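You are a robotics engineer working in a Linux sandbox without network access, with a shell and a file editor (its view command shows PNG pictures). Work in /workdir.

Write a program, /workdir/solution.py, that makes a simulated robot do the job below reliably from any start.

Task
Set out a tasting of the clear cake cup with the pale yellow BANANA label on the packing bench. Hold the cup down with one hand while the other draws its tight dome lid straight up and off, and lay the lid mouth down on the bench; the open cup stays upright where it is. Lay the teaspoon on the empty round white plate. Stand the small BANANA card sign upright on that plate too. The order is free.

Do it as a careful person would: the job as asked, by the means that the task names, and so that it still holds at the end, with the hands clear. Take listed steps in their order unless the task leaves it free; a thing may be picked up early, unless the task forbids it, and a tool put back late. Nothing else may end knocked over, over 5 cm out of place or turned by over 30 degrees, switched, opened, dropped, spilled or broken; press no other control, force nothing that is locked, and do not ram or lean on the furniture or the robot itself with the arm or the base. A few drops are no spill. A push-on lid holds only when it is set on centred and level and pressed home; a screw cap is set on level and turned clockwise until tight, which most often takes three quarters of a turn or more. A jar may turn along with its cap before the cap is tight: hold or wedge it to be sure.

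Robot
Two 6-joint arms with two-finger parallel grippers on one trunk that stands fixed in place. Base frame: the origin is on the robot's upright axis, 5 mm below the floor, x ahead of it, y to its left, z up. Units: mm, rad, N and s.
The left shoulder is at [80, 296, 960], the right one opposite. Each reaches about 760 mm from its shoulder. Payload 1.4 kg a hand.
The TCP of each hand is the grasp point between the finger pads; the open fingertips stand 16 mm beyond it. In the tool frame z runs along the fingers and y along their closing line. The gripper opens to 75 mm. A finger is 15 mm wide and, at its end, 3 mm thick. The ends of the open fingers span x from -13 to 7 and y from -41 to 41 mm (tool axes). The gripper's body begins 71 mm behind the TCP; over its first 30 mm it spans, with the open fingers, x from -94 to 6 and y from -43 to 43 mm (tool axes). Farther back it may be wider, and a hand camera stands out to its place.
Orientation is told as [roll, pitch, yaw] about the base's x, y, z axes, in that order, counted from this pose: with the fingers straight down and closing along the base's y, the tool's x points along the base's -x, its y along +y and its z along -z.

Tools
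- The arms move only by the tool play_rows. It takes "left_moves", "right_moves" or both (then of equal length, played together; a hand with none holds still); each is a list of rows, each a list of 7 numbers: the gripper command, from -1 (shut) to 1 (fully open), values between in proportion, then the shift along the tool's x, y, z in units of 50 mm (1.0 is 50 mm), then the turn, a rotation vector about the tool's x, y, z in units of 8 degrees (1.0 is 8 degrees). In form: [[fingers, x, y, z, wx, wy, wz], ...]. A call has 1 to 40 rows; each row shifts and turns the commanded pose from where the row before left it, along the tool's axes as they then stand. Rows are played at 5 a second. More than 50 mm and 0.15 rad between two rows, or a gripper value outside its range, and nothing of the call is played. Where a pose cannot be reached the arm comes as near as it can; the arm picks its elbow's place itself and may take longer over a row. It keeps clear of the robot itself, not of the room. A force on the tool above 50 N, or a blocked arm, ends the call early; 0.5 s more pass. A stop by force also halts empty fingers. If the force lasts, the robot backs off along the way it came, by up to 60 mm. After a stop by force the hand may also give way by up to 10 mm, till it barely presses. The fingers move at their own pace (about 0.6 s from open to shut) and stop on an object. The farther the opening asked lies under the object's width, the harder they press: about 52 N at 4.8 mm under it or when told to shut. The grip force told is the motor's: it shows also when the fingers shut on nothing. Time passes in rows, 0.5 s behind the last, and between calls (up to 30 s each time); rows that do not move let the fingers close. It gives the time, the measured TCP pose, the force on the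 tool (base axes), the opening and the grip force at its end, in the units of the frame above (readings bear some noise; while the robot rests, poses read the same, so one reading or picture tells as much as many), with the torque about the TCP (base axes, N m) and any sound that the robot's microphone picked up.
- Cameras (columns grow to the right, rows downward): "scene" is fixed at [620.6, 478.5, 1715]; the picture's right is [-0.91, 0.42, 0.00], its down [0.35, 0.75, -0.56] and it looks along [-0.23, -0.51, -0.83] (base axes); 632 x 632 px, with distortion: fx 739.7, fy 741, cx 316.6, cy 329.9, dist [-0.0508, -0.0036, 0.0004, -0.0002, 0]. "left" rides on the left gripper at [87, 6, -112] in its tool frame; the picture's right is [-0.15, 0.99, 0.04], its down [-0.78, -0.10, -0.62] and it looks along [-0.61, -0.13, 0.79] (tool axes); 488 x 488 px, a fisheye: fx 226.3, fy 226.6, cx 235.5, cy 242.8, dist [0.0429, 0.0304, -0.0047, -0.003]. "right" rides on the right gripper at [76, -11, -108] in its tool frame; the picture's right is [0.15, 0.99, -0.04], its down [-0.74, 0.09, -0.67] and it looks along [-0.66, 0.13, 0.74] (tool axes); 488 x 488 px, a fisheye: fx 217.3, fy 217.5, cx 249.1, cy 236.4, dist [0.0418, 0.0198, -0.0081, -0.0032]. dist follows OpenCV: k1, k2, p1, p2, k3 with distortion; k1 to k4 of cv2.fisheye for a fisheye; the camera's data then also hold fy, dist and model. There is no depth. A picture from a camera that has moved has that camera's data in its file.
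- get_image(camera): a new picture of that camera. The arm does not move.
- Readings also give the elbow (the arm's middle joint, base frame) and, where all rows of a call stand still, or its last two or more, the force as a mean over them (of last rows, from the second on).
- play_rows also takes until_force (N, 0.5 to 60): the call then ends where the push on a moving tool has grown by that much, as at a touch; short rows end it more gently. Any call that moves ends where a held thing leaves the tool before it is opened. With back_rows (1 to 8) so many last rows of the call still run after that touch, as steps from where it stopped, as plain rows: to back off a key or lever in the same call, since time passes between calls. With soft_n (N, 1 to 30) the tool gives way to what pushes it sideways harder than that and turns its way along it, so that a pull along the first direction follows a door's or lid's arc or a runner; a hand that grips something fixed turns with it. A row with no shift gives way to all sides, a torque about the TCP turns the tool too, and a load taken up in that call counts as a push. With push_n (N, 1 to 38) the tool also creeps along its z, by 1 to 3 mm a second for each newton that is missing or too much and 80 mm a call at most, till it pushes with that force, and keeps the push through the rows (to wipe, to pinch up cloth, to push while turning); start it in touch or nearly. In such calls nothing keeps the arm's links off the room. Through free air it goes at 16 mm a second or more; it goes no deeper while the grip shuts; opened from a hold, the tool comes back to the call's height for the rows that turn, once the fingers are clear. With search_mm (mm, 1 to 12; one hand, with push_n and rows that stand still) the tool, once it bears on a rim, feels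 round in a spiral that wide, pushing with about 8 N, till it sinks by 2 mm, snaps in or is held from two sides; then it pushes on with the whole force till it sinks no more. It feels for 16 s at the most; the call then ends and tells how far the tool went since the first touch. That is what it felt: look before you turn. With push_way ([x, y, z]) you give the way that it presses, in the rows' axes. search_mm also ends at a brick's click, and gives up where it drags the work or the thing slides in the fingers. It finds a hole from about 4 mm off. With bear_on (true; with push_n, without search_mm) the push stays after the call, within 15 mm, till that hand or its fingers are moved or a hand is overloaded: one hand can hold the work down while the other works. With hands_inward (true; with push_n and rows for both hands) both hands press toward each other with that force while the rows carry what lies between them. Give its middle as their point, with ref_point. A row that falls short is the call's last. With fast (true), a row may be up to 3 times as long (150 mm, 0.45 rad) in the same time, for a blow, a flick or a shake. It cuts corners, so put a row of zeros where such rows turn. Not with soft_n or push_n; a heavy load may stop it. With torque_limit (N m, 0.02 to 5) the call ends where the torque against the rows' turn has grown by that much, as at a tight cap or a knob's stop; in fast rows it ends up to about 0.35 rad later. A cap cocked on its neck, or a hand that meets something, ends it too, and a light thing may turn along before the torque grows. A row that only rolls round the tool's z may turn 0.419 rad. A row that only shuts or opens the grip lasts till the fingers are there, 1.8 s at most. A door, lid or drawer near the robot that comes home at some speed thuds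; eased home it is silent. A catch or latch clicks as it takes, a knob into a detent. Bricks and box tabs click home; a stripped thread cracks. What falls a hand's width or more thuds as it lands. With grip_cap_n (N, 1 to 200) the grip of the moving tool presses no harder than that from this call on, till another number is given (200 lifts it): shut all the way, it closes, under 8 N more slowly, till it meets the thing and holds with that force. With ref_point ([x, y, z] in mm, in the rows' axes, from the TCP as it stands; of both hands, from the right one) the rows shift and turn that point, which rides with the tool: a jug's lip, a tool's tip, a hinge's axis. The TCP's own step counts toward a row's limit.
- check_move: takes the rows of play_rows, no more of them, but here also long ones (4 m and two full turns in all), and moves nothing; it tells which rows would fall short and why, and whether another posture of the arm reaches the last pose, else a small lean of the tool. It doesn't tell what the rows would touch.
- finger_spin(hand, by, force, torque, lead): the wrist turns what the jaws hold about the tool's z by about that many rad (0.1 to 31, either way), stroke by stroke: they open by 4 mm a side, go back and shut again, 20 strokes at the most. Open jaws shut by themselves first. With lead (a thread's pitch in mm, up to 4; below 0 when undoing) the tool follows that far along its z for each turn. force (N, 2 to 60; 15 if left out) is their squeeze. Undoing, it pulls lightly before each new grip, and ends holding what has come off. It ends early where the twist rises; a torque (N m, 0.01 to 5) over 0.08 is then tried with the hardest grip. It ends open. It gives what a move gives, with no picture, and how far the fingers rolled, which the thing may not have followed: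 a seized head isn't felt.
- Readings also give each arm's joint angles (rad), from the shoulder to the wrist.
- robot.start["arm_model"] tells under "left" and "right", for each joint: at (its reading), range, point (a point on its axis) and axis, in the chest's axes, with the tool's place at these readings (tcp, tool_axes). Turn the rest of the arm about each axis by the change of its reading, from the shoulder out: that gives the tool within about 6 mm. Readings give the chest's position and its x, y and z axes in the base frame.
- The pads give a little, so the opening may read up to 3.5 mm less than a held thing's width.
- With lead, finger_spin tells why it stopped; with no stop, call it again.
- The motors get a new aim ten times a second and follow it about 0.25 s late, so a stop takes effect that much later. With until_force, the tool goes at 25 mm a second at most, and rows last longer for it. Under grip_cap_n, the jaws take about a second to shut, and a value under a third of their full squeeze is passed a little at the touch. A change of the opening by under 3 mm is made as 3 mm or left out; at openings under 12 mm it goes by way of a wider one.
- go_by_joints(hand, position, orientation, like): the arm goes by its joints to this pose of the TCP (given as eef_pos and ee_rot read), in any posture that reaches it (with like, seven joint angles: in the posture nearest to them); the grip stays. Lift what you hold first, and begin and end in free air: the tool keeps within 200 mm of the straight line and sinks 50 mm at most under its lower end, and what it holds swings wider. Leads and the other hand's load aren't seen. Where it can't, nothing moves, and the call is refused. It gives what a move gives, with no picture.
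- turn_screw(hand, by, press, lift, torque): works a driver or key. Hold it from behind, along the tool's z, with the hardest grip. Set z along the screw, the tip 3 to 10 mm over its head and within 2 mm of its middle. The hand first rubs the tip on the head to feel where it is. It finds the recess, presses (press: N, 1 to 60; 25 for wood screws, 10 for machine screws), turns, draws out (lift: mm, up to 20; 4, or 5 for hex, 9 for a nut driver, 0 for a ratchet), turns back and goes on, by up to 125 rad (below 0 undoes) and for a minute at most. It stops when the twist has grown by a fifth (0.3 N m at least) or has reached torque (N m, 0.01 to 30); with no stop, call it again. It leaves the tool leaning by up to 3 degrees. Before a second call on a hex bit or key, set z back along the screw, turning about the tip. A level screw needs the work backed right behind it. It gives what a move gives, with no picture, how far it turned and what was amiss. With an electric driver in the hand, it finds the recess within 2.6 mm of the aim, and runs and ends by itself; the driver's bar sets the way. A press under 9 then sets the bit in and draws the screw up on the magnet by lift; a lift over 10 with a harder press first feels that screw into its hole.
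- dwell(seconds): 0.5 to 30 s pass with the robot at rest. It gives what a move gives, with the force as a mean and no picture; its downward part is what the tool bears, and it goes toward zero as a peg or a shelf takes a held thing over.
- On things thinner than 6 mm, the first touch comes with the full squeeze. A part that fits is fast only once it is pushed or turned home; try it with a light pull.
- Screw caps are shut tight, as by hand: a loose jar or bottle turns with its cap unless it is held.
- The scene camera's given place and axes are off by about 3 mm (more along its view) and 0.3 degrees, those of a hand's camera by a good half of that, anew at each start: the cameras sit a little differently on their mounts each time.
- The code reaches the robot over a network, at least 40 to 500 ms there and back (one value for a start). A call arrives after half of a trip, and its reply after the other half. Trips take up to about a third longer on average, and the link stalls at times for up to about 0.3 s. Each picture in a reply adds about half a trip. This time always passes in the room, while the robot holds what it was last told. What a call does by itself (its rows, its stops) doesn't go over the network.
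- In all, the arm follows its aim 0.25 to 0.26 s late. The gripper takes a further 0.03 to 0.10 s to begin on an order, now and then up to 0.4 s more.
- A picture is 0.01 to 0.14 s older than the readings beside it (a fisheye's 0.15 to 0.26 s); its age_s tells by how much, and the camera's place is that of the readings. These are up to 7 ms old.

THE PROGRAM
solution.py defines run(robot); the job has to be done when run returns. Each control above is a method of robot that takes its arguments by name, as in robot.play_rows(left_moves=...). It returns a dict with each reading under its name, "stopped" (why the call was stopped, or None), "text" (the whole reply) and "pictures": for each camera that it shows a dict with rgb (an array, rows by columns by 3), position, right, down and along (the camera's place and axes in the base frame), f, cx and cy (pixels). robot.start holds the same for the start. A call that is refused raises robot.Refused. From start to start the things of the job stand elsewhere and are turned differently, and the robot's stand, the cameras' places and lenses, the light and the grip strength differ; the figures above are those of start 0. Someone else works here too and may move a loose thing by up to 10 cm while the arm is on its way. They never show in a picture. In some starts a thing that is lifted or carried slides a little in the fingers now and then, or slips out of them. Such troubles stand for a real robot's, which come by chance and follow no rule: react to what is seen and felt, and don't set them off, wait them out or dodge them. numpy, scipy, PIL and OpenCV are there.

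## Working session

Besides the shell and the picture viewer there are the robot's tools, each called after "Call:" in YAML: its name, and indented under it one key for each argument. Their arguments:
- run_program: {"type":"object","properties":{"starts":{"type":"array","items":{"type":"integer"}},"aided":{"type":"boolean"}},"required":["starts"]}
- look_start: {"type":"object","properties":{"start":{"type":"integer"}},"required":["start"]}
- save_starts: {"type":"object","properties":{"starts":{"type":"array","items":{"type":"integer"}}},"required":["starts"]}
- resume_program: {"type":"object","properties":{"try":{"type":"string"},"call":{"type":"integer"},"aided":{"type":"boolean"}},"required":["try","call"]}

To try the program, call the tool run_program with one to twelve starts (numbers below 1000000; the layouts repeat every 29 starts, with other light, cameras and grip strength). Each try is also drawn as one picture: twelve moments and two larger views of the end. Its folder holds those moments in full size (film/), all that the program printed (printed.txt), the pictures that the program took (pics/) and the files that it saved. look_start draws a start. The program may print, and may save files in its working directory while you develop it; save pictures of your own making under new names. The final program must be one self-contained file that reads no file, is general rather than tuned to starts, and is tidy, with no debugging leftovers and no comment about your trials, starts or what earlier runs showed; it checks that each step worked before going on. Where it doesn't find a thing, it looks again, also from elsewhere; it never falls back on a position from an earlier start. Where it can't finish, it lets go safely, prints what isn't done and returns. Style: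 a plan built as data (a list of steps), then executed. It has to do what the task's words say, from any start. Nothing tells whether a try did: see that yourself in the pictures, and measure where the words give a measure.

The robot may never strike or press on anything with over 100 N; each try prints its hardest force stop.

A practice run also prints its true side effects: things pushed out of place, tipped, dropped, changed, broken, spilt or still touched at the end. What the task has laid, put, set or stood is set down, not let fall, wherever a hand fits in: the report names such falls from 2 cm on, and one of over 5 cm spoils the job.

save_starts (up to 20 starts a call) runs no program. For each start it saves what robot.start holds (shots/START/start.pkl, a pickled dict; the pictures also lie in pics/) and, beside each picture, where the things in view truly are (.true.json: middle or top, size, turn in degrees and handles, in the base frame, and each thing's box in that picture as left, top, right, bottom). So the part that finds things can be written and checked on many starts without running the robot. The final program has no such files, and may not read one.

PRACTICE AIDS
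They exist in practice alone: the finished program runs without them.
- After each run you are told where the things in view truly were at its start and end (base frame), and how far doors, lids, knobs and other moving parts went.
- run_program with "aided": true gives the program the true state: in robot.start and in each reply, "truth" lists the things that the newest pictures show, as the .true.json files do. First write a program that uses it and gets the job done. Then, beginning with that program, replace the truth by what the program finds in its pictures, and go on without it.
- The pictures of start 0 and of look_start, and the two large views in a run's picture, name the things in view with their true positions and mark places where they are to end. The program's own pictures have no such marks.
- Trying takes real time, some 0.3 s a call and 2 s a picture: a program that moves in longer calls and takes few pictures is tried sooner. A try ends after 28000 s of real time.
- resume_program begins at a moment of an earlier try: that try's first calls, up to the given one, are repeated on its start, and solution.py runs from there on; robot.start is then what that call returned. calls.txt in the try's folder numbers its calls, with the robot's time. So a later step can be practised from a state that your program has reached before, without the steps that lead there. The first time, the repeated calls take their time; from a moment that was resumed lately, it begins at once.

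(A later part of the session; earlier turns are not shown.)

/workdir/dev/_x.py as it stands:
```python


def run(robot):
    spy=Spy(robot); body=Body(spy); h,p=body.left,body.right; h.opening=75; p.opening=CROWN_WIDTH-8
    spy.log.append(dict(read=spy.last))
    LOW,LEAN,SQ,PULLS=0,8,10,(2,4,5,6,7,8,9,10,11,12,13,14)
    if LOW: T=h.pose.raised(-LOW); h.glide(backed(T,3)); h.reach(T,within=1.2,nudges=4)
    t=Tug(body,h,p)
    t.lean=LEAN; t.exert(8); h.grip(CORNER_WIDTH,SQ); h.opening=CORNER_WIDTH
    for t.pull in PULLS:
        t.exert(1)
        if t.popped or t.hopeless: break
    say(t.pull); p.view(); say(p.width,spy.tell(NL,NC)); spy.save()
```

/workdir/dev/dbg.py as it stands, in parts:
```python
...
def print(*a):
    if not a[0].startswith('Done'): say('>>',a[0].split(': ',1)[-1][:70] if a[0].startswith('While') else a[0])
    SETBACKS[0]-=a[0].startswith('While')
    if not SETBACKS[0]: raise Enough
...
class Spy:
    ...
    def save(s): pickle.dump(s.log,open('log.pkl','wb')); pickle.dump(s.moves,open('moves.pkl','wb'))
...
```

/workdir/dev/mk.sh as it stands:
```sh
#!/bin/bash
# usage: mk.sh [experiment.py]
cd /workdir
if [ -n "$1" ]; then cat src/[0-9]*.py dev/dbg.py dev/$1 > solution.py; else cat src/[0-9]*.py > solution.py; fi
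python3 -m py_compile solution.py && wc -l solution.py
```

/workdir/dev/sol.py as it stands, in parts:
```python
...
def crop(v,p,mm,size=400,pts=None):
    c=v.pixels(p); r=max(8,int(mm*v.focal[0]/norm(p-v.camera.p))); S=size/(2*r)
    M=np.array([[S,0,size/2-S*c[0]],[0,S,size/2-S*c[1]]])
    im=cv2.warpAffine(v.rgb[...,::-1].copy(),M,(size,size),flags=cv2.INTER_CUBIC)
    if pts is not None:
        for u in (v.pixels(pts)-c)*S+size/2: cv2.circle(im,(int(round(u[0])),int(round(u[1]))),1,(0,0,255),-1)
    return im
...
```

Call:
run_program:
  starts: [222,230,231,232,233,234,235,236,237,238,239]

```text
start 222: the program ran to its end; ended at 380 s after 220 calls; force stops 0; side effects: none; picture: runs/082_start222/film.png
truly, at the start (base frame, mm): banana cake cup middle [605.0, 212.0, 932.0], turned -89.0 degrees; teaspoon middle [467.0, 59.0, 911.0], turned 66.0 degrees; side plate middle [562.0, -91.0, 914.0], turned 86.0 degrees; banana sign middle [478.0, -302.0, 930.0], turned -152.0 degrees; small banana cake middle [605.0, 212.0, 939.0], turned -61.0 degrees; banana dome lid middle [605.0, 212.0, 979.0], turned -89.0 degrees; right bench cupboard door middle [397.0, -420.0, 515.0], turned to 0.0 degrees (shut 0.0, open 108.0); bud pot middle [721.0, -356.0, 930.0], turned 84.0 degrees; spare silk sunflower middle [724.0, -355.0, 955.0], turned 84.0 degrees; left bench cupboard door middle [455.0, 143.0, 515.0], turned to 0.0 degrees (shut 0.0, open 108.0); cream jug middle [727.0, -205.0, 954.0], turned -174.0 degrees
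truly, at the end (base frame, mm): banana cake cup middle [595.0, 220.0, 932.0], turned -101.0 degrees; teaspoon middle [565.0, -116.0, 918.0], turned 4.0 degrees; side plate middle [561.0, -91.0, 914.0], turned 86.0 degrees; banana sign middle [567.0, -65.0, 936.0], turned -167.0 degrees; small banana cake middle [595.0, 221.0, 939.0], turned -74.0 degrees; banana dome lid middle [520.0, 96.0, 923.0], turned -118.0 degrees; spare silk sunflower middle [724.0, -355.0, 955.0], turned 84.0 degrees; bud pot middle [721.0, -356.0, 930.0], turned 84.0 degrees; cream jug middle [727.0, -205.0, 954.0], turned -174.0 degrees; carrot dome lid middle [702.0, -592.0, 979.0], turned -90.0 degrees
truly, parts that move: right bench cupboard door turns from 0 (shut) to 108 (open) degrees: 0 at the start, 0 to 0 on the way, 0 at the end; left bench cupboard door turns from 0 (shut) to 108 (open) degrees: 0 at the start, 0 to 0 on the way, 0 at the end; microwave power dial turns from 0 (shut) to 180 (open) degrees: 180 at the start, 180 to 180 on the way, 180 at the end; microwave timer dial turns from 0 (shut) to 300 (open) degrees: 0 at the start, 0 to 0 on the way, 0 at the end; microwave door turns from 0 (shut) to 100 (open) degrees: 0 at the start, 0 to 0 on the way, 0 at the end; stand mixer beater turns from 0 (shut) to 180 (open) degrees: 0 at the start, 0 to 0 on the way, 0 at the end; microwave turntable turns from 0 (shut) to 90 (open) degrees: 0 at the start, 0 to 0 on the way, 0 at the end
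While trying to stand the sign on the plate: the fingers missed the sign.
Done: lay the teaspoon on the plate.
Done: draw the lid off the banana cake cup.
Done: lay the lid mouth down on the bench.
Done: stand the sign on the plate.

start 230: the program ran to its end; ended at 249 s after 172 calls; force stops 0; side effects: none; picture: runs/082_start230/film.png
truly, at the start (base frame, mm): banana cake cup middle [523.0, 143.0, 932.0], turned -94.0 degrees; teaspoon middle [477.0, -24.0, 911.0], turned 163.0 degrees; side plate middle [504.0, -177.0, 914.0], turned 85.0 degrees; banana sign middle [521.0, -389.0, 929.0], turned 35.0 degrees; small banana cake middle [523.0, 143.0, 938.0], turned -66.0 degrees; banana dome lid middle [523.0, 143.0, 978.0], turned -94.0 degrees; bud pot middle [692.0, -395.0, 930.0], turned 86.0 degrees; spare silk sunflower middle [694.0, -395.0, 955.0], turned 86.0 degrees; right bench cupboard door middle [370.0, -471.0, 514.0], turned to 0.0 degrees (shut 0.0, open 108.0); cream jug middle [712.0, -200.0, 954.0], turned -139.0 degrees; left bench cupboard door middle [408.0, 94.0, 514.0], turned to 0.0 degrees (shut 0.0, open 108.0)
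truly, at the end (base frame, mm): banana cake cup middle [525.0, 143.0, 932.0], turned -96.0 degrees; teaspoon middle [509.0, -214.0, 919.0], turned -180.0 degrees; side plate middle [504.0, -177.0, 914.0], turned 85.0 degrees; banana sign middle [514.0, -168.0, 935.0], turned 4.0 degrees; small banana cake middle [525.0, 143.0, 938.0], turned -68.0 degrees; spare silk sunflower middle [694.0, -395.0, 955.0], turned 86.0 degrees; bud pot middle [692.0, -395.0, 930.0], turned 86.0 degrees; banana dome lid middle [446.0, 20.0, 922.0], turned -114.0 degrees; cream jug middle [712.0, -200.0, 954.0], turned -139.0 degrees
truly, parts that move: right bench cupboard door turns from 0 (shut) to 108 (open) degrees: 0 at the start, 0 to 0 on the way, 0 at the end; left bench cupboard door turns from 0 (shut) to 108 (open) degrees: 0 at the start, 0 to 0 on the way, 0 at the end; microwave door turns from 0 (shut) to 100 (open) degrees: 0 at the start, 0 to 0 on the way, 0 at the end; microwave power dial turns from 0 (shut) to 180 (open) degrees: 180 at the start, 180 to 180 on the way, 180 at the end; microwave timer dial turns from 0 (shut) to 300 (open) degrees: 0 at the start, 0 to 0 on the way, 0 at the end; microwave turntable turns from 0 (shut) to 90 (open) degrees: 0 at the start, 0 to 0 on the way, 0 at the end; cake turntable turns from 0 (shut) to 360 (open) degrees: 0 at the start, 0 to 0 on the way, 0 at the end
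Done: lay the teaspoon on the plate.
Done: draw the lid off the banana cake cup.
Done: lay the lid mouth down on the bench.
Done: stand the sign on the plate.

start 231: the program ran to its end; ended at 348 s after 199 calls; force stops 0; side effects: none; picture: runs/082_start231/film.png
truly, at the start (base frame, mm): banana cake cup middle [577.0, 120.0, 919.0], turned -113.0 degrees; teaspoon middle [559.0, -34.0, 898.0], turned -20.0 degrees; side plate middle [510.0, -245.0, 901.0], turned 11.0 degrees; banana sign middle [449.0, -462.0, 915.0], turned 12.0 degrees; small banana cake middle [577.0, 120.0, 925.0], turned -85.0 degrees; banana dome lid middle [577.0, 120.0, 966.0], turned -113.0 degrees; glass of glaze middle [693.0, -86.0, 933.0], turned 68.0 degrees; right bench cupboard door middle [407.0, -506.0, 501.0], turned to 0.0 degrees (shut 0.0, open 108.0); spare silk sunflower middle [734.0, -442.0, 942.0], turned 84.0 degrees; bud pot middle [731.0, -442.0, 917.0], turned 84.0 degrees
truly, at the end (base frame, mm): banana cake cup middle [578.0, 119.0, 919.0], turned -112.0 degrees; teaspoon middle [508.0, -217.0, 906.0], turned -12.0 degrees; side plate middle [509.0, -245.0, 901.0], turned 11.0 degrees; banana sign middle [500.0, -258.0, 921.0], turned -15.0 degrees; small banana cake middle [578.0, 120.0, 925.0], turned -84.0 degrees; banana dome lid middle [529.0, -38.0, 909.0], turned -166.0 degrees; spare silk sunflower middle [734.0, -442.0, 942.0], turned 84.0 degrees; bud pot middle [731.0, -442.0, 917.0], turned 84.0 degrees; cream jug middle [751.0, -279.0, 941.0], turned -153.0 degrees; glass of glaze middle [693.0, -86.0, 933.0], turned 68.0 degrees
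truly, parts that move: right bench cupboard door turns from 0 (shut) to 108 (open) degrees: 0 at the start, 0 to 0 on the way, 0 at the end; microwave door turns from 0 (shut) to 100 (open) degrees: 0 at the start, 0 to 0 on the way, 0 at the end; microwave power dial turns from 0 (shut) to 180 (open) degrees: 180 at the start, 180 to 180 on the way, 180 at the end; microwave timer dial turns from 0 (shut) to 300 (open) degrees: 0 at the start, 0 to 0 on the way, 0 at the end; microwave turntable turns from 0 (shut) to 90 (open) degrees: 0 at the start, 0 to 0 on the way, 0 at the end; left bench cupboard door turns from 0 (shut) to 108 (open) degrees: 0 at the start, 0 to 0 on the way, 0 at the end
While trying to lay the teaspoon on the plate: the teaspoon is not where it was.
Done: lay the teaspoon on the plate.
Done: draw the lid off the banana cake cup.
Done: lay the lid mouth down on the bench.
Done: stand the sign on the plate.

start 232: the program ran to its end; ended at 321 s after 203 calls; force stops 0; side effects: none; picture: runs/082_start232/film.png
truly, at the start (base frame, mm): banana cake cup middle [512.0, 226.0, 933.0], turned -97.0 degrees; teaspoon middle [501.0, 105.0, 912.0], turned 168.0 degrees; side plate middle [521.0, -50.0, 915.0], turned 94.0 degrees; banana sign middle [604.0, -238.0, 929.0], turned 22.0 degrees; small banana cake middle [512.0, 226.0, 939.0], turned -69.0 degrees; banana dome lid middle [512.0, 226.0, 979.0], turned -97.0 degrees; left bench cupboard door middle [390.0, 166.0, 515.0], turned to 0.0 degrees (shut 0.0, open 108.0); right bench cupboard door middle [436.0, -398.0, 515.0], turned to 0.0 degrees (shut 0.0, open 108.0); spare silk sunflower middle [746.0, -275.0, 955.0], turned 95.0 degrees;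 bud pot middle [743.0, -276.0, 931.0], turned 95.0 degrees
truly, at the end (base frame, mm): banana cake cup middle [523.0, 213.0, 933.0], turned -92.0 degrees; teaspoon middle [525.0, -15.0, 919.0], turned 163.0 degrees; side plate middle [521.0, -50.0, 915.0], turned 94.0 degrees; banana sign middle [525.0, -68.0, 935.0], turned -1.0 degrees; banana dome lid middle [503.0, -351.0, 923.0], turned 160.0 degrees; small banana cake middle [523.0, 214.0, 939.0], turned -64.0 degrees; spare silk sunflower middle [746.0, -275.0, 955.0], turned 95.0 degrees; microwave door middle [778.0, 320.0, 1046.0], turned to 0.0 degrees (shut 0.0, open 100.0); bud pot middle [743.0, -276.0, 931.0], turned 95.0 degrees
truly, parts that move: left bench cupboard door turns from 0 (shut) to 108 (open) degrees: 0 at the start, 0 to 0 on the way, 0 at the end; right bench cupboard door turns from 0 (shut) to 108 (open) degrees: 0 at the start, 0 to 0 on the way, 0 at the end; microwave door turns from 0 (shut) to 100 (open) degrees: 0 at the start, 0 to 0 on the way, 0 at the end; microwave power dial turns from 0 (shut) to 180 (open) degrees: 180 at the start, 180 to 180 on the way, 180 at the end; microwave timer dial turns from 0 (shut) to 300 (open) degrees: 0 at the start, 0 to 0 on the way, 0 at the end; microwave turntable turns from 0 (shut) to 90 (open) degrees: 0 at the start, 0 to 0 on the way, 0 at the end
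While trying to lay the teaspoon on the plate: the teaspoon is not where it was.
Done: lay the teaspoon on the plate.
Done: draw the lid off the banana cake cup.
Done: lay the lid mouth down on the bench.
Done: stand the sign on the plate.

start 233: the program ran to its end; ended at 294 s after 200 calls; force stops 0; side effects: none; picture: runs/082_start233/film.png
truly, at the start (base frame, mm): banana cake cup middle [551.0, 293.0, 933.0], turned -76.0 degrees; teaspoon middle [458.0, 120.0, 912.0], turned 176.0 degrees; side plate middle [537.0, -34.0, 915.0], turned 12.0 degrees; banana sign middle [515.0, -254.0, 929.0], turned -121.0 degrees; small banana cake middle [551.0, 293.0, 939.0], turned -48.0 degrees; banana dome lid middle [551.0, 293.0, 979.0], turned -76.0 degrees; left bench cupboard door middle [419.0, 227.0, 515.0], turned to 0.0 degrees (shut 0.0, open 108.0); right bench cupboard door middle [472.0, -337.0, 515.0], turned to 0.0 degrees (shut 0.0, open 108.0); glass of glaze middle [696.0, 115.0, 947.0], turned 135.0 degrees
truly, at the end (base frame, mm): banana cake cup middle [553.0, 294.0, 933.0], turned -74.0 degrees; teaspoon middle [547.0, -1.0, 920.0], turned 168.0 degrees; side plate middle [538.0, -34.0, 915.0], turned 12.0 degrees; banana sign middle [540.0, -43.0, 935.0], turned 178.0 degrees; small banana cake middle [553.0, 293.0, 939.0], turned -46.0 degrees; banana dome lid middle [489.0, 152.0, 923.0], turned -43.0 degrees; glass of glaze middle [696.0, 115.0, 947.0], turned 135.0 degrees; microwave door middle [804.0, 386.0, 1046.0], turned to 0.0 degrees (shut 0.0, open 100.0); spare silk sunflower middle [780.0, -210.0, 955.0], turned 95.0 degrees
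truly, parts that move: left bench cupboard door turns from 0 (shut) to 108 (open) degrees: 0 at the start, 0 to 0 on the way, 0 at the end; right bench cupboard door turns from 0 (shut) to 108 (open) degrees: 0 at the start, 0 to 0 on the way, 0 at the end; microwave door turns from 0 (shut) to 100 (open) degrees: 0 at the start, 0 to 0 on the way, 0 at the end; microwave power dial turns from 0 (shut) to 180 (open) degrees: 180 at the start, 180 to 180 on the way, 180 at the end; microwave timer dial turns from 0 (shut) to 300 (open) degrees: 0 at the start, 0 to 0 on the way, 0 at the end; microwave turntable turns from 0 (shut) to 90 (open) degrees: 0 at the start, 0 to 0 on the way, 0 at the end
While trying to stand the sign on the plate: something is in the way of the right hand.
Done: lay the teaspoon on the plate.
Done: draw the lid off the banana cake cup.
Done: lay the lid mouth down on the bench.
Done: stand the sign on the plate.

start 234: the program ran to its end; ended at 397 s after 290 calls; force stops 0; side effects: cup banana/cap on the floor; picture: runs/082_start234/film.png
truly, at the start (base frame, mm): banana cake cup middle [551.0, 234.0, 919.0], turned -87.0 degrees; teaspoon middle [553.0, 118.0, 898.0], turned 5.0 degrees; side plate middle [495.0, -54.0, 901.0], turned 11.0 degrees; banana sign middle [556.0, -291.0, 916.0], turned 32.0 degrees; small banana cake middle [551.0, 234.0, 925.0], turned -59.0 degrees; banana dome lid middle [551.0, 234.0, 966.0], turned -87.0 degrees; right bench cupboard door middle [405.0, -398.0, 501.0], turned to 0.0 degrees (shut 0.0, open 108.0); spare silk sunflower middle [725.0, -303.0, 942.0], turned 89.0 degrees; bud pot middle [722.0, -303.0, 917.0], turned 90.0 degrees; left bench cupboard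 door middle [410.0, 169.0, 501.0], turned to 0.0 degrees (shut 0.0, open 108.0); cream jug middle [683.0, -131.0, 941.0], turned 129.0 degrees; glass of glaze middle [661.0, 70.0, 934.0], turned 116.0 degrees
truly, at the end (base frame, mm): banana cake cup middle [550.0, 219.0, 919.0], turned -78.0 degrees; teaspoon middle [500.0, -19.0, 906.0], turned -14.0 degrees; side plate middle [495.0, -54.0, 901.0], turned 11.0 degrees; banana sign middle [500.0, -76.0, 922.0], turned -2.0 degrees; small banana cake middle [550.0, 218.0, 925.0], turned -48.0 degrees; spare silk sunflower middle [725.0, -303.0, 942.0], turned 89.0 degrees; bud pot middle [722.0, -303.0, 917.0], turned 90.0 degrees; carrot dome lid middle [721.0, -478.0, 966.0], turned -66.0 degrees; cream jug middle [683.0, -131.0, 941.0], turned 129.0 degrees; small carrot cake middle [721.0, -478.0, 925.0], turned -139.0 degrees; carrot cake cup middle [721.0, -478.0, 919.0], turned -66.0 degrees; glass of glaze middle [661.0, 70.0, 934.0], turned 116.0 degrees; microwave door middle [810.0, 287.0, 1032.0], turned to 0.0 degrees (shut 0.0, open 100.0)
truly, parts that move: right bench cupboard door turns from 0 (shut) to 108 (open) degrees: 0 at the start, 0 to 0 on the way, 0 at the end; left bench cupboard door turns from 0 (shut) to 108 (open) degrees: 0 at the start, 0 to 0 on the way, 0 at the end; microwave door turns from 0 (shut) to 100 (open) degrees: 0 at the start, 0 to 0 on the way, 0 at the end; microwave power dial turns from 0 (shut) to 180 (open) degrees: 180 at the start, 180 to 180 on the way, 180 at the end; microwave timer dial turns from 0 (shut) to 300 (open) degrees: 0 at the start, 0 to 0 on the way, 0 at the end; microwave turntable turns from 0 (shut) to 90 (open) degrees: 0 at the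 start, 0 to 0 on the way, 0 at the end; stand mixer beater turns from 0 (shut) to 180 (open) degrees: 0 at the start, 0 to 0 on the way, 0 at the end; cake turntable turns from 0 (shut) to 360 (open) degrees: 0 at the start, 0 to 0 on the way, 0 at the end
While trying to draw the lid off the banana cake cup: the lid has slipped out of the fingers.
While trying to lay the lid mouth down on the bench: the fingers find no hold on the lid.
While trying to lay the lid mouth down on the bench: the fingers find no hold on the lid.
Done: lay the teaspoon on the plate.
Done: draw the lid off the banana cake cup.
NOT done: lay the lid mouth down on the bench.
Done: stand the sign on the plate.

start 235: the program ran to its end; ended at 242 s after 177 calls; force stops 0; side effects: none; picture: runs/082_start235/film.png
truly, at the start (base frame, mm): banana cake cup middle [537.0, 323.0, 937.0], turned -76.0 degrees; teaspoon middle [521.0, 182.0, 916.0], turned -145.0 degrees; side plate middle [511.0, -54.0, 919.0], turned 92.0 degrees; banana sign middle [503.0, -332.0, 933.0], turned 92.0 degrees; small banana cake middle [537.0, 323.0, 943.0], turned -48.0 degrees; banana dome lid middle [537.0, 323.0, 983.0], turned -76.0 degrees; left bench cupboard door middle [414.0, 216.0, 519.0], turned to 0.0 degrees (shut 0.0, open 108.0); right bench cupboard door middle [455.0, -349.0, 519.0], turned to 0.0 degrees (shut 0.0, open 108.0); glass of glaze middle [670.0, 105.0, 951.0], turned 122.0 degrees
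truly, at the end (base frame, mm): banana cake cup middle [546.0, 326.0, 937.0], turned -75.0 degrees; teaspoon middle [517.0, -19.0, 924.0], turned 179.0 degrees; side plate middle [512.0, -54.0, 919.0], turned 92.0 degrees; banana sign middle [512.0, -64.0, 939.0], turned -178.0 degrees; small banana cake middle [546.0, 324.0, 943.0], turned -48.0 degrees; banana dome lid middle [517.0, 158.0, 927.0], turned -42.0 degrees; glass of glaze middle [670.0, 105.0, 951.0], turned 122.0 degrees; spare silk sunflower middle [766.0, -229.0, 960.0], turned 94.0 degrees; microwave door middle [804.0, 366.0, 1050.0], turned to 0.0 degrees (shut 0.0, open 100.0); carrot dome lid middle [789.0, -415.0, 983.0], turned -35.0 degrees; bud pot middle [763.0, -229.0, 935.0], turned 94.0 degrees
truly, parts that move: left bench cupboard door turns from 0 (shut) to 108 (open) degrees: 0 at the start, 0 to 0 on the way, 0 at the end; right bench cupboard door turns from 0 (shut) to 108 (open) degrees: 0 at the start, 0 to 0 on the way, 0 at the end; microwave door turns from 0 (shut) to 100 (open) degrees: 0 at the start, 0 to 0 on the way, 0 at the end; microwave power dial turns from 0 (shut) to 180 (open) degrees: 180 at the start, 180 to 180 on the way, 180 at the end; microwave timer dial turns from 0 (shut) to 300 (open) degrees: 0 at the start, 0 to 0 on the way, 0 at the end; stand mixer beater turns from 0 (shut) to 180 (open) degrees: 0 at the start, 0 to 0 on the way, 0 at the end; microwave turntable turns from 0 (shut) to 90 (open) degrees: 0 at the start, 0 to 0 on the way, 0 at the end
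Done: lay the teaspoon on the plate.
Done: draw the lid off the banana cake cup.
Done: lay the lid mouth down on the bench.
Done: stand the sign on the plate.

start 236: the program ran to its end; ended at 271 s after 191 calls; force stops 0; side effects: none; picture: runs/082_start236/film.png
truly, at the start (base frame, mm): banana cake cup middle [518.0, 263.0, 938.0], turned -79.0 degrees; teaspoon middle [569.0, 113.0, 917.0], turned -56.0 degrees; side plate middle [543.0, -49.0, 920.0], turned 102.0 degrees; banana sign middle [584.0, -225.0, 934.0], turned 15.0 degrees; small banana cake middle [518.0, 263.0, 944.0], turned -51.0 degrees; banana dome lid middle [518.0, 263.0, 985.0], turned -79.0 degrees; right bench cupboard door middle [431.0, -387.0, 520.0], turned to 0.0 degrees (shut 0.0, open 108.0); left bench cupboard door middle [407.0, 179.0, 520.0], turned to 0.0 degrees (shut 0.0, open 108.0); bud pot middle [743.0, -277.0, 936.0], turned 92.0 degrees; spare silk sunflower middle [745.0, -276.0, 961.0], turned 92.0 degrees
truly, at the end (base frame, mm): banana cake cup middle [524.0, 260.0, 938.0], turned -98.0 degrees; teaspoon middle [553.0, -16.0, 925.0], turned -29.0 degrees; side plate middle [543.0, -49.0, 920.0], turned 102.0 degrees; banana sign middle [534.0, -71.0, 940.0], turned -10.0 degrees; small banana cake middle [524.0, 261.0, 944.0], turned -73.0 degrees; banana dome lid middle [457.0, 112.0, 928.0], turned -148.0 degrees; spare silk sunflower middle [745.0, -276.0, 961.0], turned 92.0 degrees; bud pot middle [743.0, -277.0, 936.0], turned 92.0 degrees; carrot dome lid middle [738.0, -486.0, 985.0], turned -34.0 degrees; microwave door middle [801.0, 317.0, 1051.0], turned to 0.0 degrees (shut 0.0, open 100.0); small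 carrot cake middle [738.0, -486.0, 944.0], turned -107.0 degrees; carrot cake cup middle [738.0, -486.0, 938.0], turned -34.0 degrees
truly, parts that move: right bench cupboard door turns from 0 (shut) to 108 (open) degrees: 0 at the start, 0 to 0 on the way, 0 at the end; left bench cupboard door turns from 0 (shut) to 108 (open) degrees: 0 at the start, 0 to 0 on the way, 0 at the end; microwave door turns from 0 (shut) to 100 (open) degrees: 0 at the start, 0 to 0 on the way, 0 at the end; microwave power dial turns from 0 (shut) to 180 (open) degrees: 180 at the start, 180 to 180 on the way, 180 at the end; microwave timer dial turns from 0 (shut) to 300 (open) degrees: 0 at the start, 0 to 0 on the way, 0 at the end; microwave turntable turns from 0 (shut) to 90 (open) degrees: 0 at the start, 0 to 0 on the way, 0 at the end
Done: lay the teaspoon on the plate.
Done: draw the lid off the banana cake cup.
Done: lay the lid mouth down on the bench.
Done: stand the sign on the plate.

start 237: the program ran to its end; ended at 277 s after 194 calls; force stops 0; side effects: none; picture: runs/082_start237/film.png
truly, at the start (base frame, mm): banana cake cup middle [563.0, 204.0, 929.0], turned -98.0 degrees; teaspoon middle [539.0, 33.0, 908.0], turned -4.0 degrees; side plate middle [484.0, -140.0, 911.0], turned 91.0 degrees; banana sign middle [544.0, -360.0, 926.0], turned -40.0 degrees; small banana cake middle [563.0, 204.0, 935.0], turned -70.0 degrees; banana dome lid middle [563.0, 204.0, 976.0], turned -98.0 degrees; cream jug middle [687.0, -193.0, 951.0], turned 134.0 degrees; right bench cupboard door middle [415.0, -450.0, 511.0], turned to 0.0 degrees (shut 0.0, open 108.0); bud pot middle [732.0, -357.0, 927.0], turned 89.0 degrees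; spare silk sunflower middle [735.0, -357.0, 952.0], turned 89.0 degrees; left bench cupboard door middle [423.0, 117.0, 511.0], turned to 0.0 degrees (shut 0.0, open 108.0); carrot cake cup middle [688.0, -532.0, 929.0], turned -41.0 degrees
truly, at the end (base frame, mm): banana cake cup middle [579.0, 201.0, 929.0], turned -99.0 degrees; teaspoon middle [485.0, -108.0, 916.0], turned -2.0 degrees; side plate middle [485.0, -139.0, 911.0], turned 91.0 degrees; banana sign middle [494.0, -159.0, 932.0], turned -3.0 degrees; small banana cake middle [579.0, 201.0, 935.0], turned -71.0 degrees; spare silk sunflower middle [735.0, -357.0, 952.0], turned 89.0 degrees; cream jug middle [687.0, -193.0, 951.0], turned 134.0 degrees; carrot dome lid middle [688.0, -532.0, 976.0], turned -41.0 degrees; bud pot middle [732.0, -357.0, 927.0], turned 89.0 degrees; small carrot cake middle [688.0, -532.0, 935.0], turned -114.0 degrees; carrot cake cup middle [688.0, -532.0, 929.0], turned -41.0 degrees; banana dome lid middle [602.0, 24.0, 919.0], turned -142.0 degrees
truly, parts that move: right bench cupboard door turns from 0 (shut) to 108 (open) degrees: 0 at the start, 0 to 0 on the way, 0 at the end; left bench cupboard door turns from 0 (shut) to 108 (open) degrees: 0 at the start, 0 to 0 on the way, 0 at the end; microwave door turns from 0 (shut) to 100 (open) degrees: 0 at the start, 0 to 0 on the way, 0 at the end; microwave power dial turns from 0 (shut) to 180 (open) degrees: 180 at the start, 180 to 180 on the way, 180 at the end; microwave timer dial turns from 0 (shut) to 300 (open) degrees: 0 at the start, 0 to 0 on the way, 0 at the end; microwave turntable turns from 0 (shut) to 90 (open) degrees: 0 at the start, 0 to 0 on the way, 0 at the end; stand mixer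 beater turns from 0 (shut) to 180 (open) degrees: 0 at the start, 0 to 0 on the way, 0 at the end
Done: lay the teaspoon on the plate.
Done: draw the lid off the banana cake cup.
Done: lay the lid mouth down on the bench.
Done: stand the sign on the plate.

start 238: the program ran to its end; ended at 349 s after 239 calls; force stops 0; side effects: none; picture: runs/082_start238/film.png
truly, at the start (base frame, mm): banana cake cup middle [592.0, 240.0, 934.0], turned -69.0 degrees; teaspoon middle [525.0, 67.0, 913.0], turned -30.0 degrees; side plate middle [549.0, -160.0, 916.0], turned 89.0 degrees; banana sign middle [641.0, -328.0, 931.0], turned 128.0 degrees; small banana cake middle [592.0, 240.0, 940.0], turned -41.0 degrees; banana dome lid middle [592.0, 240.0, 981.0], turned -69.0 degrees; cream jug middle [747.0, -124.0, 956.0], turned 164.0 degrees; right bench cupboard door middle [529.0, -414.0, 516.0], turned to 0.0 degrees (shut 0.0, open 108.0); carrot cake cup middle [785.0, -490.0, 934.0], turned -132.0 degrees; bud pot middle [831.0, -279.0, 932.0], turned 97.0 degrees; spare silk sunflower middle [834.0, -278.0, 957.0], turned 97.0 degrees; small carrot cake middle [785.0, -490.0, 940.0], turned 155.0 degrees; left bench cupboard door middle [461.0, 148.0, 516.0], turned to 0.0 degrees (shut 0.0, open 108.0); carrot dome lid middle [785.0, -490.0, 981.0], turned -132.0 degrees
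truly, at the end (base frame, mm): banana cake cup middle [599.0, 235.0, 934.0], turned -74.0 degrees; teaspoon middle [552.0, -123.0, 922.0], turned -17.0 degrees; side plate middle [549.0, -159.0, 916.0], turned 89.0 degrees; banana sign middle [528.0, -166.0, 937.0], turned 157.0 degrees; small banana cake middle [599.0, 234.0, 940.0], turned -46.0 degrees; banana dome lid middle [641.0, 68.0, 925.0], turned -26.0 degrees
truly, parts that move: right bench cupboard door turns from 0 (shut) to 108 (open) degrees: 0 at the start, 0 to 0 on the way, 0 at the end; left bench cupboard door turns from 0 (shut) to 108 (open) degrees: 0 at the start, 0 to 0 on the way, 0 at the end; microwave timer dial turns from 0 (shut) to 300 (open) degrees: 0 at the start, 0 to 0 on the way, 0 at the end; microwave door turns from 0 (shut) to 100 (open) degrees: 0 at the start, 0 to 0 on the way, 0 at the end; microwave power dial turns from 0 (shut) to 180 (open) degrees: 180 at the start, 180 to 180 on the way, 180 at the end; microwave turntable turns from 0 (shut) to 90 (open) degrees: 0 at the start, 0 to 0 on the way, 0 at the end; stand mixer beater turns from 0 (shut) to 180 (open) degrees: 0 at the start, 0 to 0 on the way, 0 at the end
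While trying to stand the sign on the plate: something is in the way of the right hand.
While trying to stand the sign on the plate: something is in the way of the right hand.
Done: lay the teaspoon on the plate.
Done: draw the lid off the banana cake cup.
Done: lay the lid mouth down on the bench.
Done: stand the sign on the plate.

start 239: the program ran to its end; ended at 519 s after 312 calls; force stops 0; side effects: cup banana/cap on the floor; picture: runs/082_start239/film.png
truly, at the start (base frame, mm): banana cake cup middle [511.0, 146.0, 938.0], turned -79.0 degrees; teaspoon middle [409.0, 35.0, 917.0], turned 135.0 degrees; side plate middle [460.0, -155.0, 920.0], turned 89.0 degrees; banana sign middle [514.0, -306.0, 935.0], turned -132.0 degrees; banana dome lid middle [511.0, 146.0, 984.0], turned -79.0 degrees; small banana cake middle [511.0, 146.0, 944.0], turned -51.0 degrees; carrot dome lid middle [595.0, -594.0, 984.0], turned -57.0 degrees; small carrot cake middle [595.0, -594.0, 944.0], turned -130.0 degrees; carrot cake cup middle [595.0, -594.0, 938.0], turned -57.0 degrees; spare silk sunflower middle [682.0, -376.0, 960.0], turned 89.0 degrees
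truly, at the end (base frame, mm): banana cake cup middle [511.0, 130.0, 938.0], turned -90.0 degrees; teaspoon middle [461.0, -183.0, 924.0], turned -174.0 degrees; side plate middle [459.0, -155.0, 920.0], turned 89.0 degrees; banana sign middle [466.0, -135.0, 941.0], turned -178.0 degrees; small banana cake middle [511.0, 131.0, 944.0], turned -61.0 degrees; spare silk sunflower middle [682.0, -376.0, 960.0], turned 89.0 degrees; cream jug middle [648.0, -198.0, 960.0], turned -138.0 degrees; bud pot middle [679.0, -376.0, 936.0], turned 89.0 degrees; carrot dome lid middle [595.0, -594.0, 984.0], turned -57.0 degrees; small carrot cake middle [595.0, -594.0, 944.0], turned -130.0 degrees; carrot cake cup middle [595.0, -594.0, 938.0], turned -57.0 degrees; microwave door middle [768.0, 214.0, 1051.0], turned to 0.0 degrees (shut 0.0, open 100.0); glass of glaze middle [668.0, -82.0, 952.0], turned 67.0 degrees
truly, parts that move: microwave door turns from 0 (shut) to 100 (open) degrees: 0 at the start, 0 to 0 on the way, 0 at the end; microwave power dial turns from 0 (shut) to 180 (open) degrees: 180 at the start, 180 to 180 on the way, 180 at the end; microwave timer dial turns from 0 (shut) to 300 (open) degrees: 0 at the start, 0 to 0 on the way, 0 at the end; left bench cupboard door turns from 0 (shut) to 108 (open) degrees: 0 at the start, 0 to 0 on the way, 0 at the end; microwave turntable turns from 0 (shut) to 90 (open) degrees: 0 at the start, 0 to 0 on the way, 0 at the end; stand mixer beater turns from 0 (shut) to 180 (open) degrees: 0 at the start, 0 to 0 on the way, 0 at the end
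While trying to lay the teaspoon on the plate: a move was stopped: stopped in row 7 (right hand): the held thing left the tool; the commanded pose is now the measured one.
While trying to lay the lid mouth down on the bench: the fingers find no hold on the lid.
While trying to lay the lid mouth down on the bench: the fingers find no hold on the lid.
Done: lay the teaspoon on the plate.
Done: draw the lid off the banana cake cup.
NOT done: lay the lid mouth down on the bench.
Done: stand the sign on the plate.
```

```bash
cd /workdir && cat dev/tc.py | head -40; head -3 runs/082_start234/calls.txt | cut -c1-400; grep -n -i "pop\|thud\|heard\|left the tool" runs/082_start234/calls.txt runs/082_start239/calls.txt | cut -c1-300
```

```text
import pickle,sys,glob
for d in sum([sorted(glob.glob('/workdir/runs/'+a+'*')) for a in sys.argv[1:]],[]):
    try: M=pickle.load(open(d+'/moves.pkl','rb'))
    except Exception: continue
    two=[n for n,k,r in M if 'left_moves' in k and 'right_moves' in k]
    T=[l.split() for l in open(d+'/dbg.txt') if l.startswith('   end') or l.startswith('open')]
    if two and len(T)>1: print(d.split('/')[-1],two[0]-1,T[0][2][0],T[1][1],T[1][2],' '.join(T[1][-4:-1]),end=' || ')
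1 1.4 s play_rows
2 2.8 s play_rows
3 4.6 s play_rows
```

View /workdir/runs/082_start234/film.png

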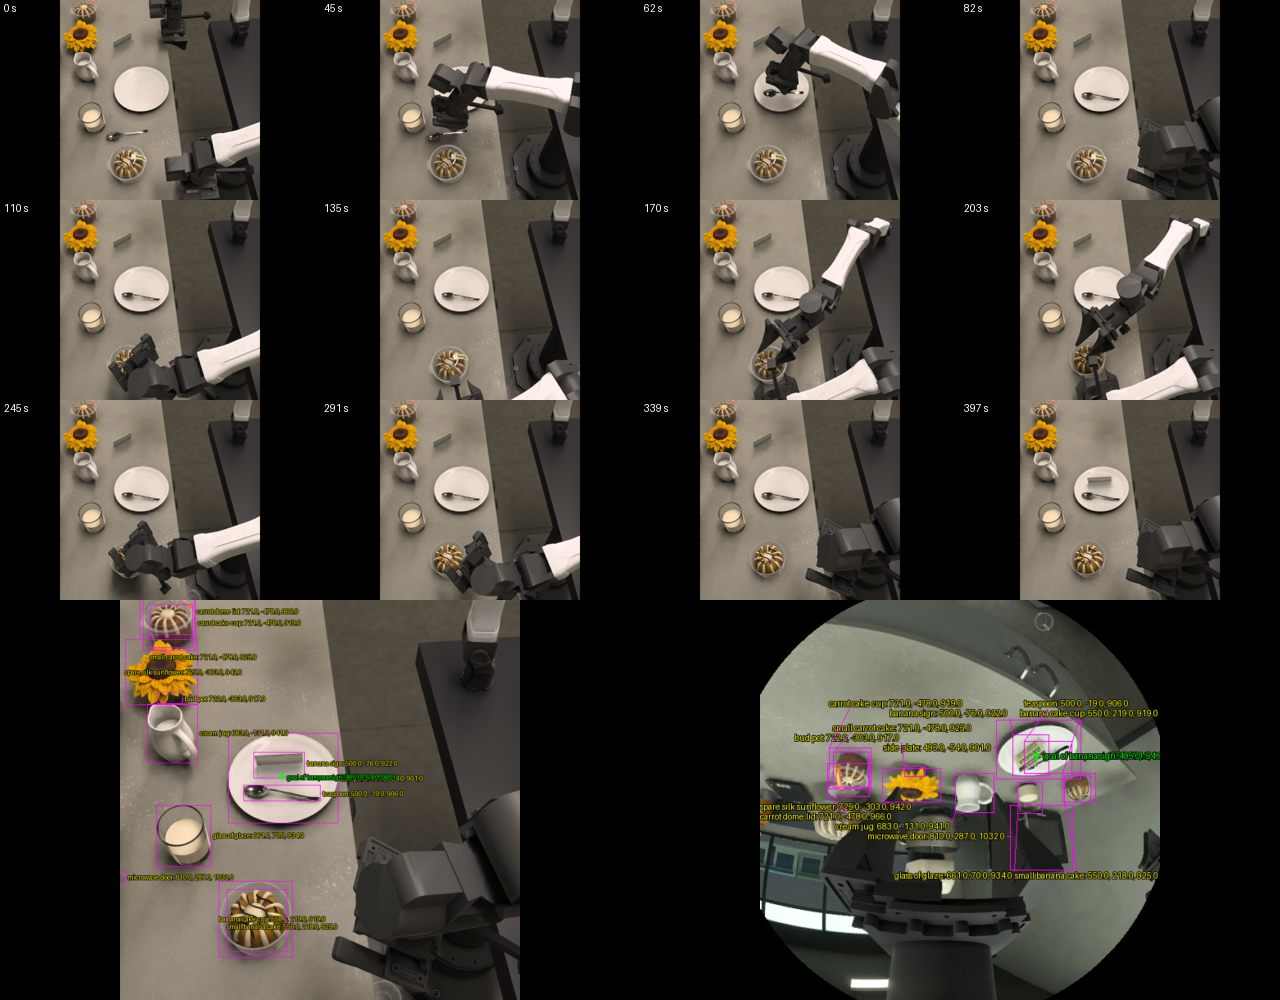

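```bash
cd /workdir && for s in 234 239; do echo $s; grep -n "get_image" runs/082_start$s/calls.txt | awk '{printf "%s(%s) ", $1,$2}' | sed 's/[0-9]*://g'; echo; ls runs/082_start$s/pics | grep png | tr '\n' ' ' | sed 's/.png//g'; echo; done; cat dev/dbg.py; cat dev/x.sh; ls dev/*.tpl; cat dev/t9.py | head -60
```

```text
234
5(6.4) 7(8.4) 10(11.5) 14(46.3) 17(48.5) 29(63.0) 34(66.7) 46(81.7) 48(83.8) 51(87.2) 56(98.7) 60(107.4) 63(110.1) 83(135.9) 86(141.3) 90(145.7) 103(158.5) 105(160.3) 150(217.3) 152(219.2) 155(222.4) 159(232.9) 162(236.3) 171(246.2) 182(258.4) 197(275.7) 199(277.7) 202(280.9) 206(291.7) 209(295.3) 221(307.9) 234(321.9) 247(338.6) 249(340.5) 252(344.6) 258(358.4) 268(372.3) 271(374.3) 284(389.8) 286(392.0) 289(395.1) 
000_left 000_right 000_scene 006_scene 008_left 012_right 017_left 020_left 035_left 040_left 055_scene 057_left 061_right 067_right 072_left 076_left 099_left 102_right 107_right 121_left 123_left 174_scene 176_left 179_right 184_left 187_left 197_left 209_left 225_scene 227_left 230_right 235_left 238_left 251_left 264_left 278_scene 280_left 283_right 290_right 300_right 303_right 317_scene 319_left 322_right 
239
5(6.7) 7(9.2) 10(13.2) 14(49.6) 18(53.6) 38(82.1) 40(84.5) 43(88.6) 47(109.0) 49(111.0) 67(136.0) 70(138.7) 85(158.2) 87(160.8) 90(164.8) 94(176.0) 97(183.6) 99(185.3) 102(188.8) 115(203.8) 119(208.1) 164(278.5) 166(281.1) 169(285.0) 173(297.1) 176(300.9) 186(314.8) 196(328.1) 209(347.6) 211(350.2) 214(354.2) 219(366.6) 222(370.5) 234(386.0) 244(399.1) 259(420.6) 261(423.2) 264(428.4) 268(441.3) 276(454.8) 279(457.5) 297(480.6) 299(483.1) 302(487.4) 306(509.1) 308(511.7) 311(516.5) 
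000_left 000_right 000_scene 006_scene 008_left 012_right 017_right 022_right 046_scene 048_left 052_right 057_right 059_right 081_right 084_right 101_scene 103_left 106_right 111_right 114_left 117_right 120_right 134_left 139_left 189_scene 191_left 194_right 199_left 202_left 213_left 223_left 237_scene 239_left 242_right 248_left 251_left 264_left 274_left 290_scene 292_left 295_right 299_right 308_right 311_right 330_scene 332_left 335_right 340_scene 342_left 345_right 


# ---- DEV ONLY
import pickle, time
np.set_printoptions(precision=1, suppress=True, linewidth=200)
NC,NL,NS,NP,NG='banana cake cup','banana dome lid','teaspoon','side plate','banana sign'
NAME={CUP:NC,OPEN_CUP:NC,LID:NL,SPOON:NS,PLATE:NP,SIGN:NG}
_print=print
def say(*a):
    with open('dbg.txt','a') as f: _print(*a,file=f)
SETBACKS=[6]
class Enough(BaseException): pass
def print(*a):
    if not a[0].startswith('Done'): say('>>',a[0].split(': ',1)[-1][:70] if a[0].startswith('While') else a[0])
    SETBACKS[0]-=a[0].startswith('While')
    if not SETBACKS[0]: raise Enough
SPY=[]
class Spy:
    def __init__(s, robot):
        s.r=robot; s.start=robot.start; s.Refused=robot.Refused; s.log=[]; s.truth={}; s.tag=''; s.n=0; s.moves=[]; s.th=NS
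        s.take(robot.start); SPY.append(s)
    def take(s,d):
        if 'left_eef_pos' in d: s.last={k:v for k,v in d.items() if k not in('pictures','arm_model')}
        for t in d.get('truth',[]): s.truth[t['name']]=t
        return d
    def play_rows(s,**k):
        s.n+=1; d=s.take(s.r.play_rows(**k)); s.moves.append((s.n,k,s.last))
        if (d['stopped'] or d.get('heard')) and d.get('heard')!='pop': say('   !',s.n,str(d['stopped'])[15:62],d.get('heard'))
        return d
    def get_image(s,camera):
        s.n+=1; d=s.take(s.r.get_image(camera=camera)); s.log.append(dict(tag=s.tag,n=s.n,cam=camera,pic=d['pictures'][camera],read=s.last,truth=dict(s.truth))); return d
    def pose(s,n):
        x=s.truth[n]; return upright(np.r_[x['centre'][:2],x['foot_top_z'][0]+(.5 if n==NC else -57 if n==NL else 0)],x['yaw']-(90 if n in(NC,NL) else 0))
    def tell(s,*names):
        return ' | '.join(f"{n.split()[-1]} {np.int32(s.truth[n]['centre'])} y{s.truth[n]['yaw']:.0f} t{s.truth[n]['tilt']}" for n in names if n in s.truth)
    def save(s): pickle.dump(s.log,open('log.pkl','wb')); pickle.dump(s.moves,open('moves.pkl','wb'))
def hook(name,before=None,after=None,tag=True):
    f=globals()[name]
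    def g(*a,**k):
        if tag: SPY[0].tag=name
        if before: before(*a,**k)
        r=f(*a,**k)
        if after: after(r,*a,**k)
        return r
    globals()[name]=g
def _surveyed(r,body,bench,*a,**k):
    s=SPY[0]; o=[]
    for th,p in bench.poses.items():
        t=s.pose(NAME[th]) if NAME[th] in s.truth else Pose()
        o.append('%s %d,%d'%(th.name.split()[-1][-5:],*(p.p-t.p)[:2].round())+(' z%d'%(p.p-t.p)[2] if th is PLATE else '' if th in(OPEN_CUP,LID) else ' y%d'%wrap(p.yaw-t.yaw)))
    s.log[-1]['bench']={th.name:(p.p,p.R) for th,p in bench.poses.items()}
    say('survey',s.n,'; '.join(o))
def _dn(p): return -np.degrees(np.arcsin(p.R[2,2]))
hook('survey',after=_surveyed)
hook('track',after=lambda r,view,thing,pose,*a,**k:SPY[0].log[-1].setdefault('tracks',[]).append((thing.name,(pose.p,pose.R),None if r is None else (r.p,r.R))),tag=False)
hook('take',before=lambda bench,th,plan:setattr(SPY[0],'th',NAME[th]) or say('take',SPY[0].n,th.name,plan.arm.side,'cost %.0f dn %.0f'%(plan.cost,_dn(plan.grasp)),'spot',plan.spot.p.round(),plan.spot.yaw.round()))
hook('set_down',before=lambda bench,th,plan:say('  w',plan.arm.width))
def _rel(arm,*a):
    if SPY[0].truth and SPY[0].tag=='set_down': arm.view(); say('  release',SPY[0].n,arm.width,SPY[0].tell(SPY[0].th))
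hook('release',before=_rel,tag=False)
def _open(body,bench,plan):
    SPY[0].c0=SPY[0].pose(NC) if SPY[0].truth else None
    say('open',SPY[0].n,plan.holder.side,'cost %.0f s%.0f t%.0f hold %.0f/%.0f pinch dn %.0f'%(plan.cost,norm(plan.nudge.p),plan.nudge.yaw,azimuth(way_of(bench.poses[CUP]@plan.hold)),_dn(plan.hold),_dn(plan.pinch)),SPY[0].tell(NC))
hook('draw_lid',before=_open)
hook('open_cup'); hook('move_lid'); hook('approach')
hook('nudge_cup',before=lambda *a:say('nudge',SPY[0].n,SPY[0].tell(NC)),after=lambda r,b,arm,n:SPY[0].truth and arm.view())
hook('lay_lid',before=lambda bench,arm,spot:say('  lay',SPY[0].n,spot.p.round(),spot.yaw.round(),arm.width))
_part=Tug.part
def _pt(t):
    say('   end','%.1f'%t.lean,'%.1f/%d'%(t.pull,t.slips),']',t.holder.width,t.puller.width,t.body.sounds,SPY[0].n); _part(t)
    if SPY[0].truth: t.holder.view(); say('  after',SPY[0].tell(NC))
Tug.part=_pt
hook('sightings',after=lambda r,views,bench,th:lead(r)[1]<SURE+.1 and say('    ',th.name,round(lead(r)[1],2)),tag=False)
_run=run
def run(robot):
    spy=Spy(robot)
    try: _run(spy); say('END',spy.tell(NC,NL,NS,NG,NP))
    except Enough: say('ENOUGH')
    finally: spy.save()
#!/bin/bash
sed "s/@ARGS@/$2/" /workdir/dev/$1.tpl > /workdir/dev/_x.py; bash /workdir/dev/mk.sh _x.py >/dev/null
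dev/t4.tpl
dev/t5.tpl
dev/t6.tpl
dev/t7.tpl
dev/t8.tpl


def run(robot):
    spy=Spy(robot); body=Body(spy); s=robot.start; body.left.view()
    _print(s.get('heard'),s['stopped'],s['left_eef_pos'],s['left_width'],s['left_wrist_force'],spy.tell(NL,NC),spy.truth[NC]['foot_top_z'])
```

View /workdir/runs/082_start239/film.png

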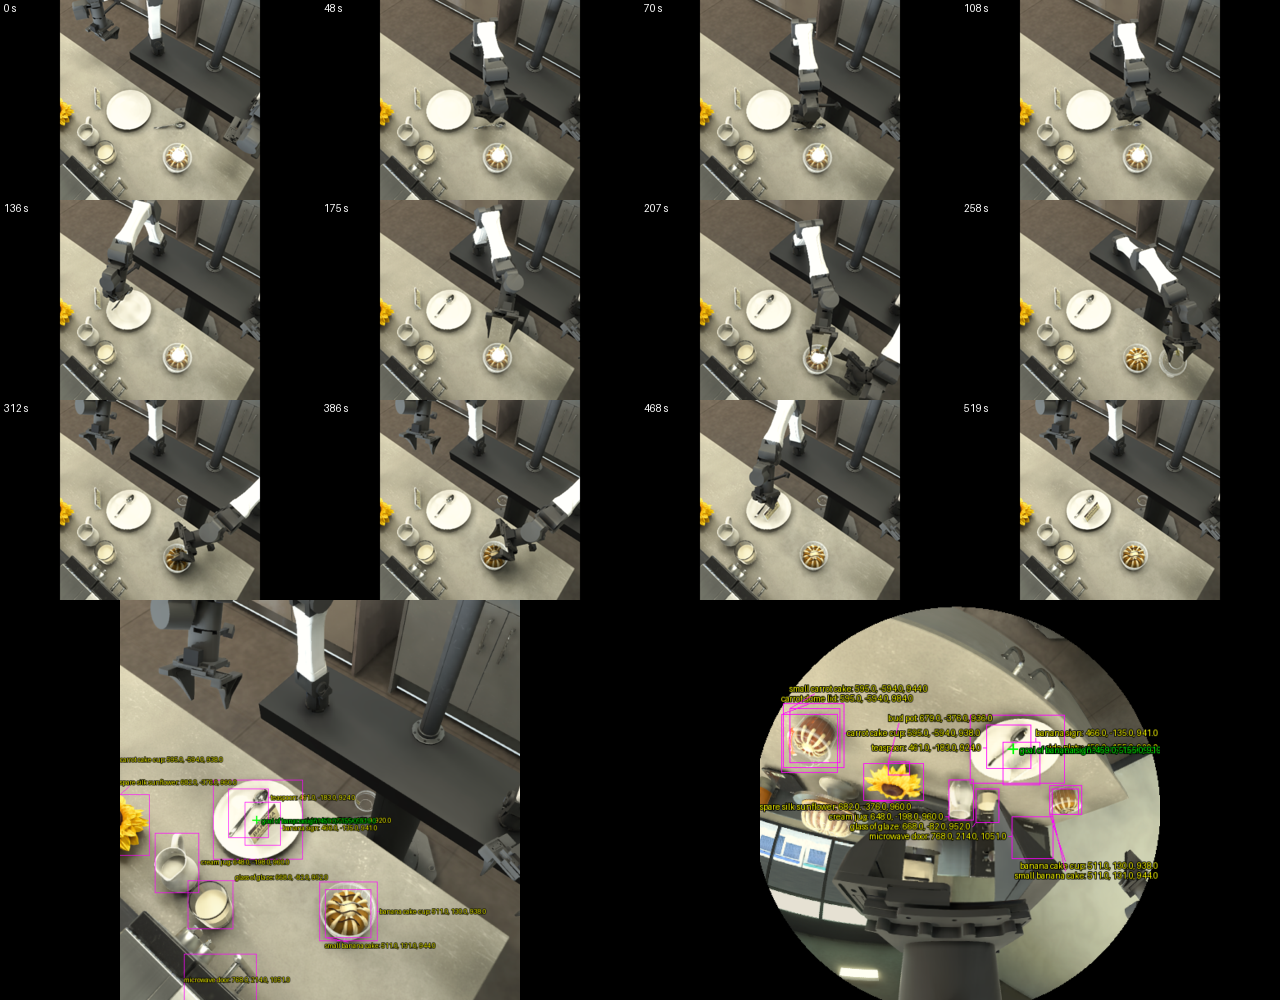

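```bash
cd /workdir && ls runs/082_start239/film runs/082_start234/film; sed -n '135,166p' runs/082_start239/calls.txt | awk '{printf "%s(%s) ", $1,$2}'; python3 - <<'EOF'
from PIL import Image
import glob
a=sorted(glob.glob('/workdir/runs/082_start239/film/*'))
b=sorted(glob.glob('/workdir/runs/082_start234/film/*'))
ims=[Image.open(a[7]),Image.open('/workdir/runs/082_start239/pics/189_scene.png'),Image.open(b[6]),Image.open(b[7])]
print([i.size for i in ims])
W=Image.new('RGB',(1200,1200))
W.paste(ims[0].crop((300,330,600,630)).resize((600,600),Image.LANCZOS),(0,0))
W.paste(ims[1].crop((300,280,600,580)).resize((600,600),Image.LANCZOS),(600,0))
W.paste(ims[2].crop((120,410,340,630)).resize((600,600),Image.LANCZOS),(0,600))
W.paste(ims[3].crop((120,410,340,630)).resize((600,600),Image.LANCZOS),(600,600))
W.save('/workdir/dev/z.png')
EOF
```

```text
runs/082_start234/film:
00_0s.png
01_45s.png
02_62s.png
03_82s.png
04_110s.png
05_135s.png
06_170s.png
07_203s.png
08_245s.png
09_291s.png
10_339s.png
11_397s.png

runs/082_start239/film:
00_0s.png
01_48s.png
02_70s.png
03_108s.png
04_136s.png
05_175s.png
06_207s.png
07_258s.png
08_312s.png
09_386s.png
10_468s.png
11_519s.png
135(228.5) 136(229.7) 137(231.1) 138(232.3) 139(233.6) 140(234.8) 141(236.1) 142(237.2) 143(238.4) 144(239.7) 145(240.9) 146(244.1) 147(245.3) 148(247.9) 149(252.4) 150(257.5) 151(258.6) 152(259.6) 153(260.9) 154(262.1) 155(263.3) 156(264.6) 157(265.9) 158(267.1) 159(268.5) 160(269.9) 161(272.5) 162(273.6) 163(278.2) 164(278.5) 165(280.7) 166(281.1) [(640, 400), (632, 632), (640, 400), (640, 400)]
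```

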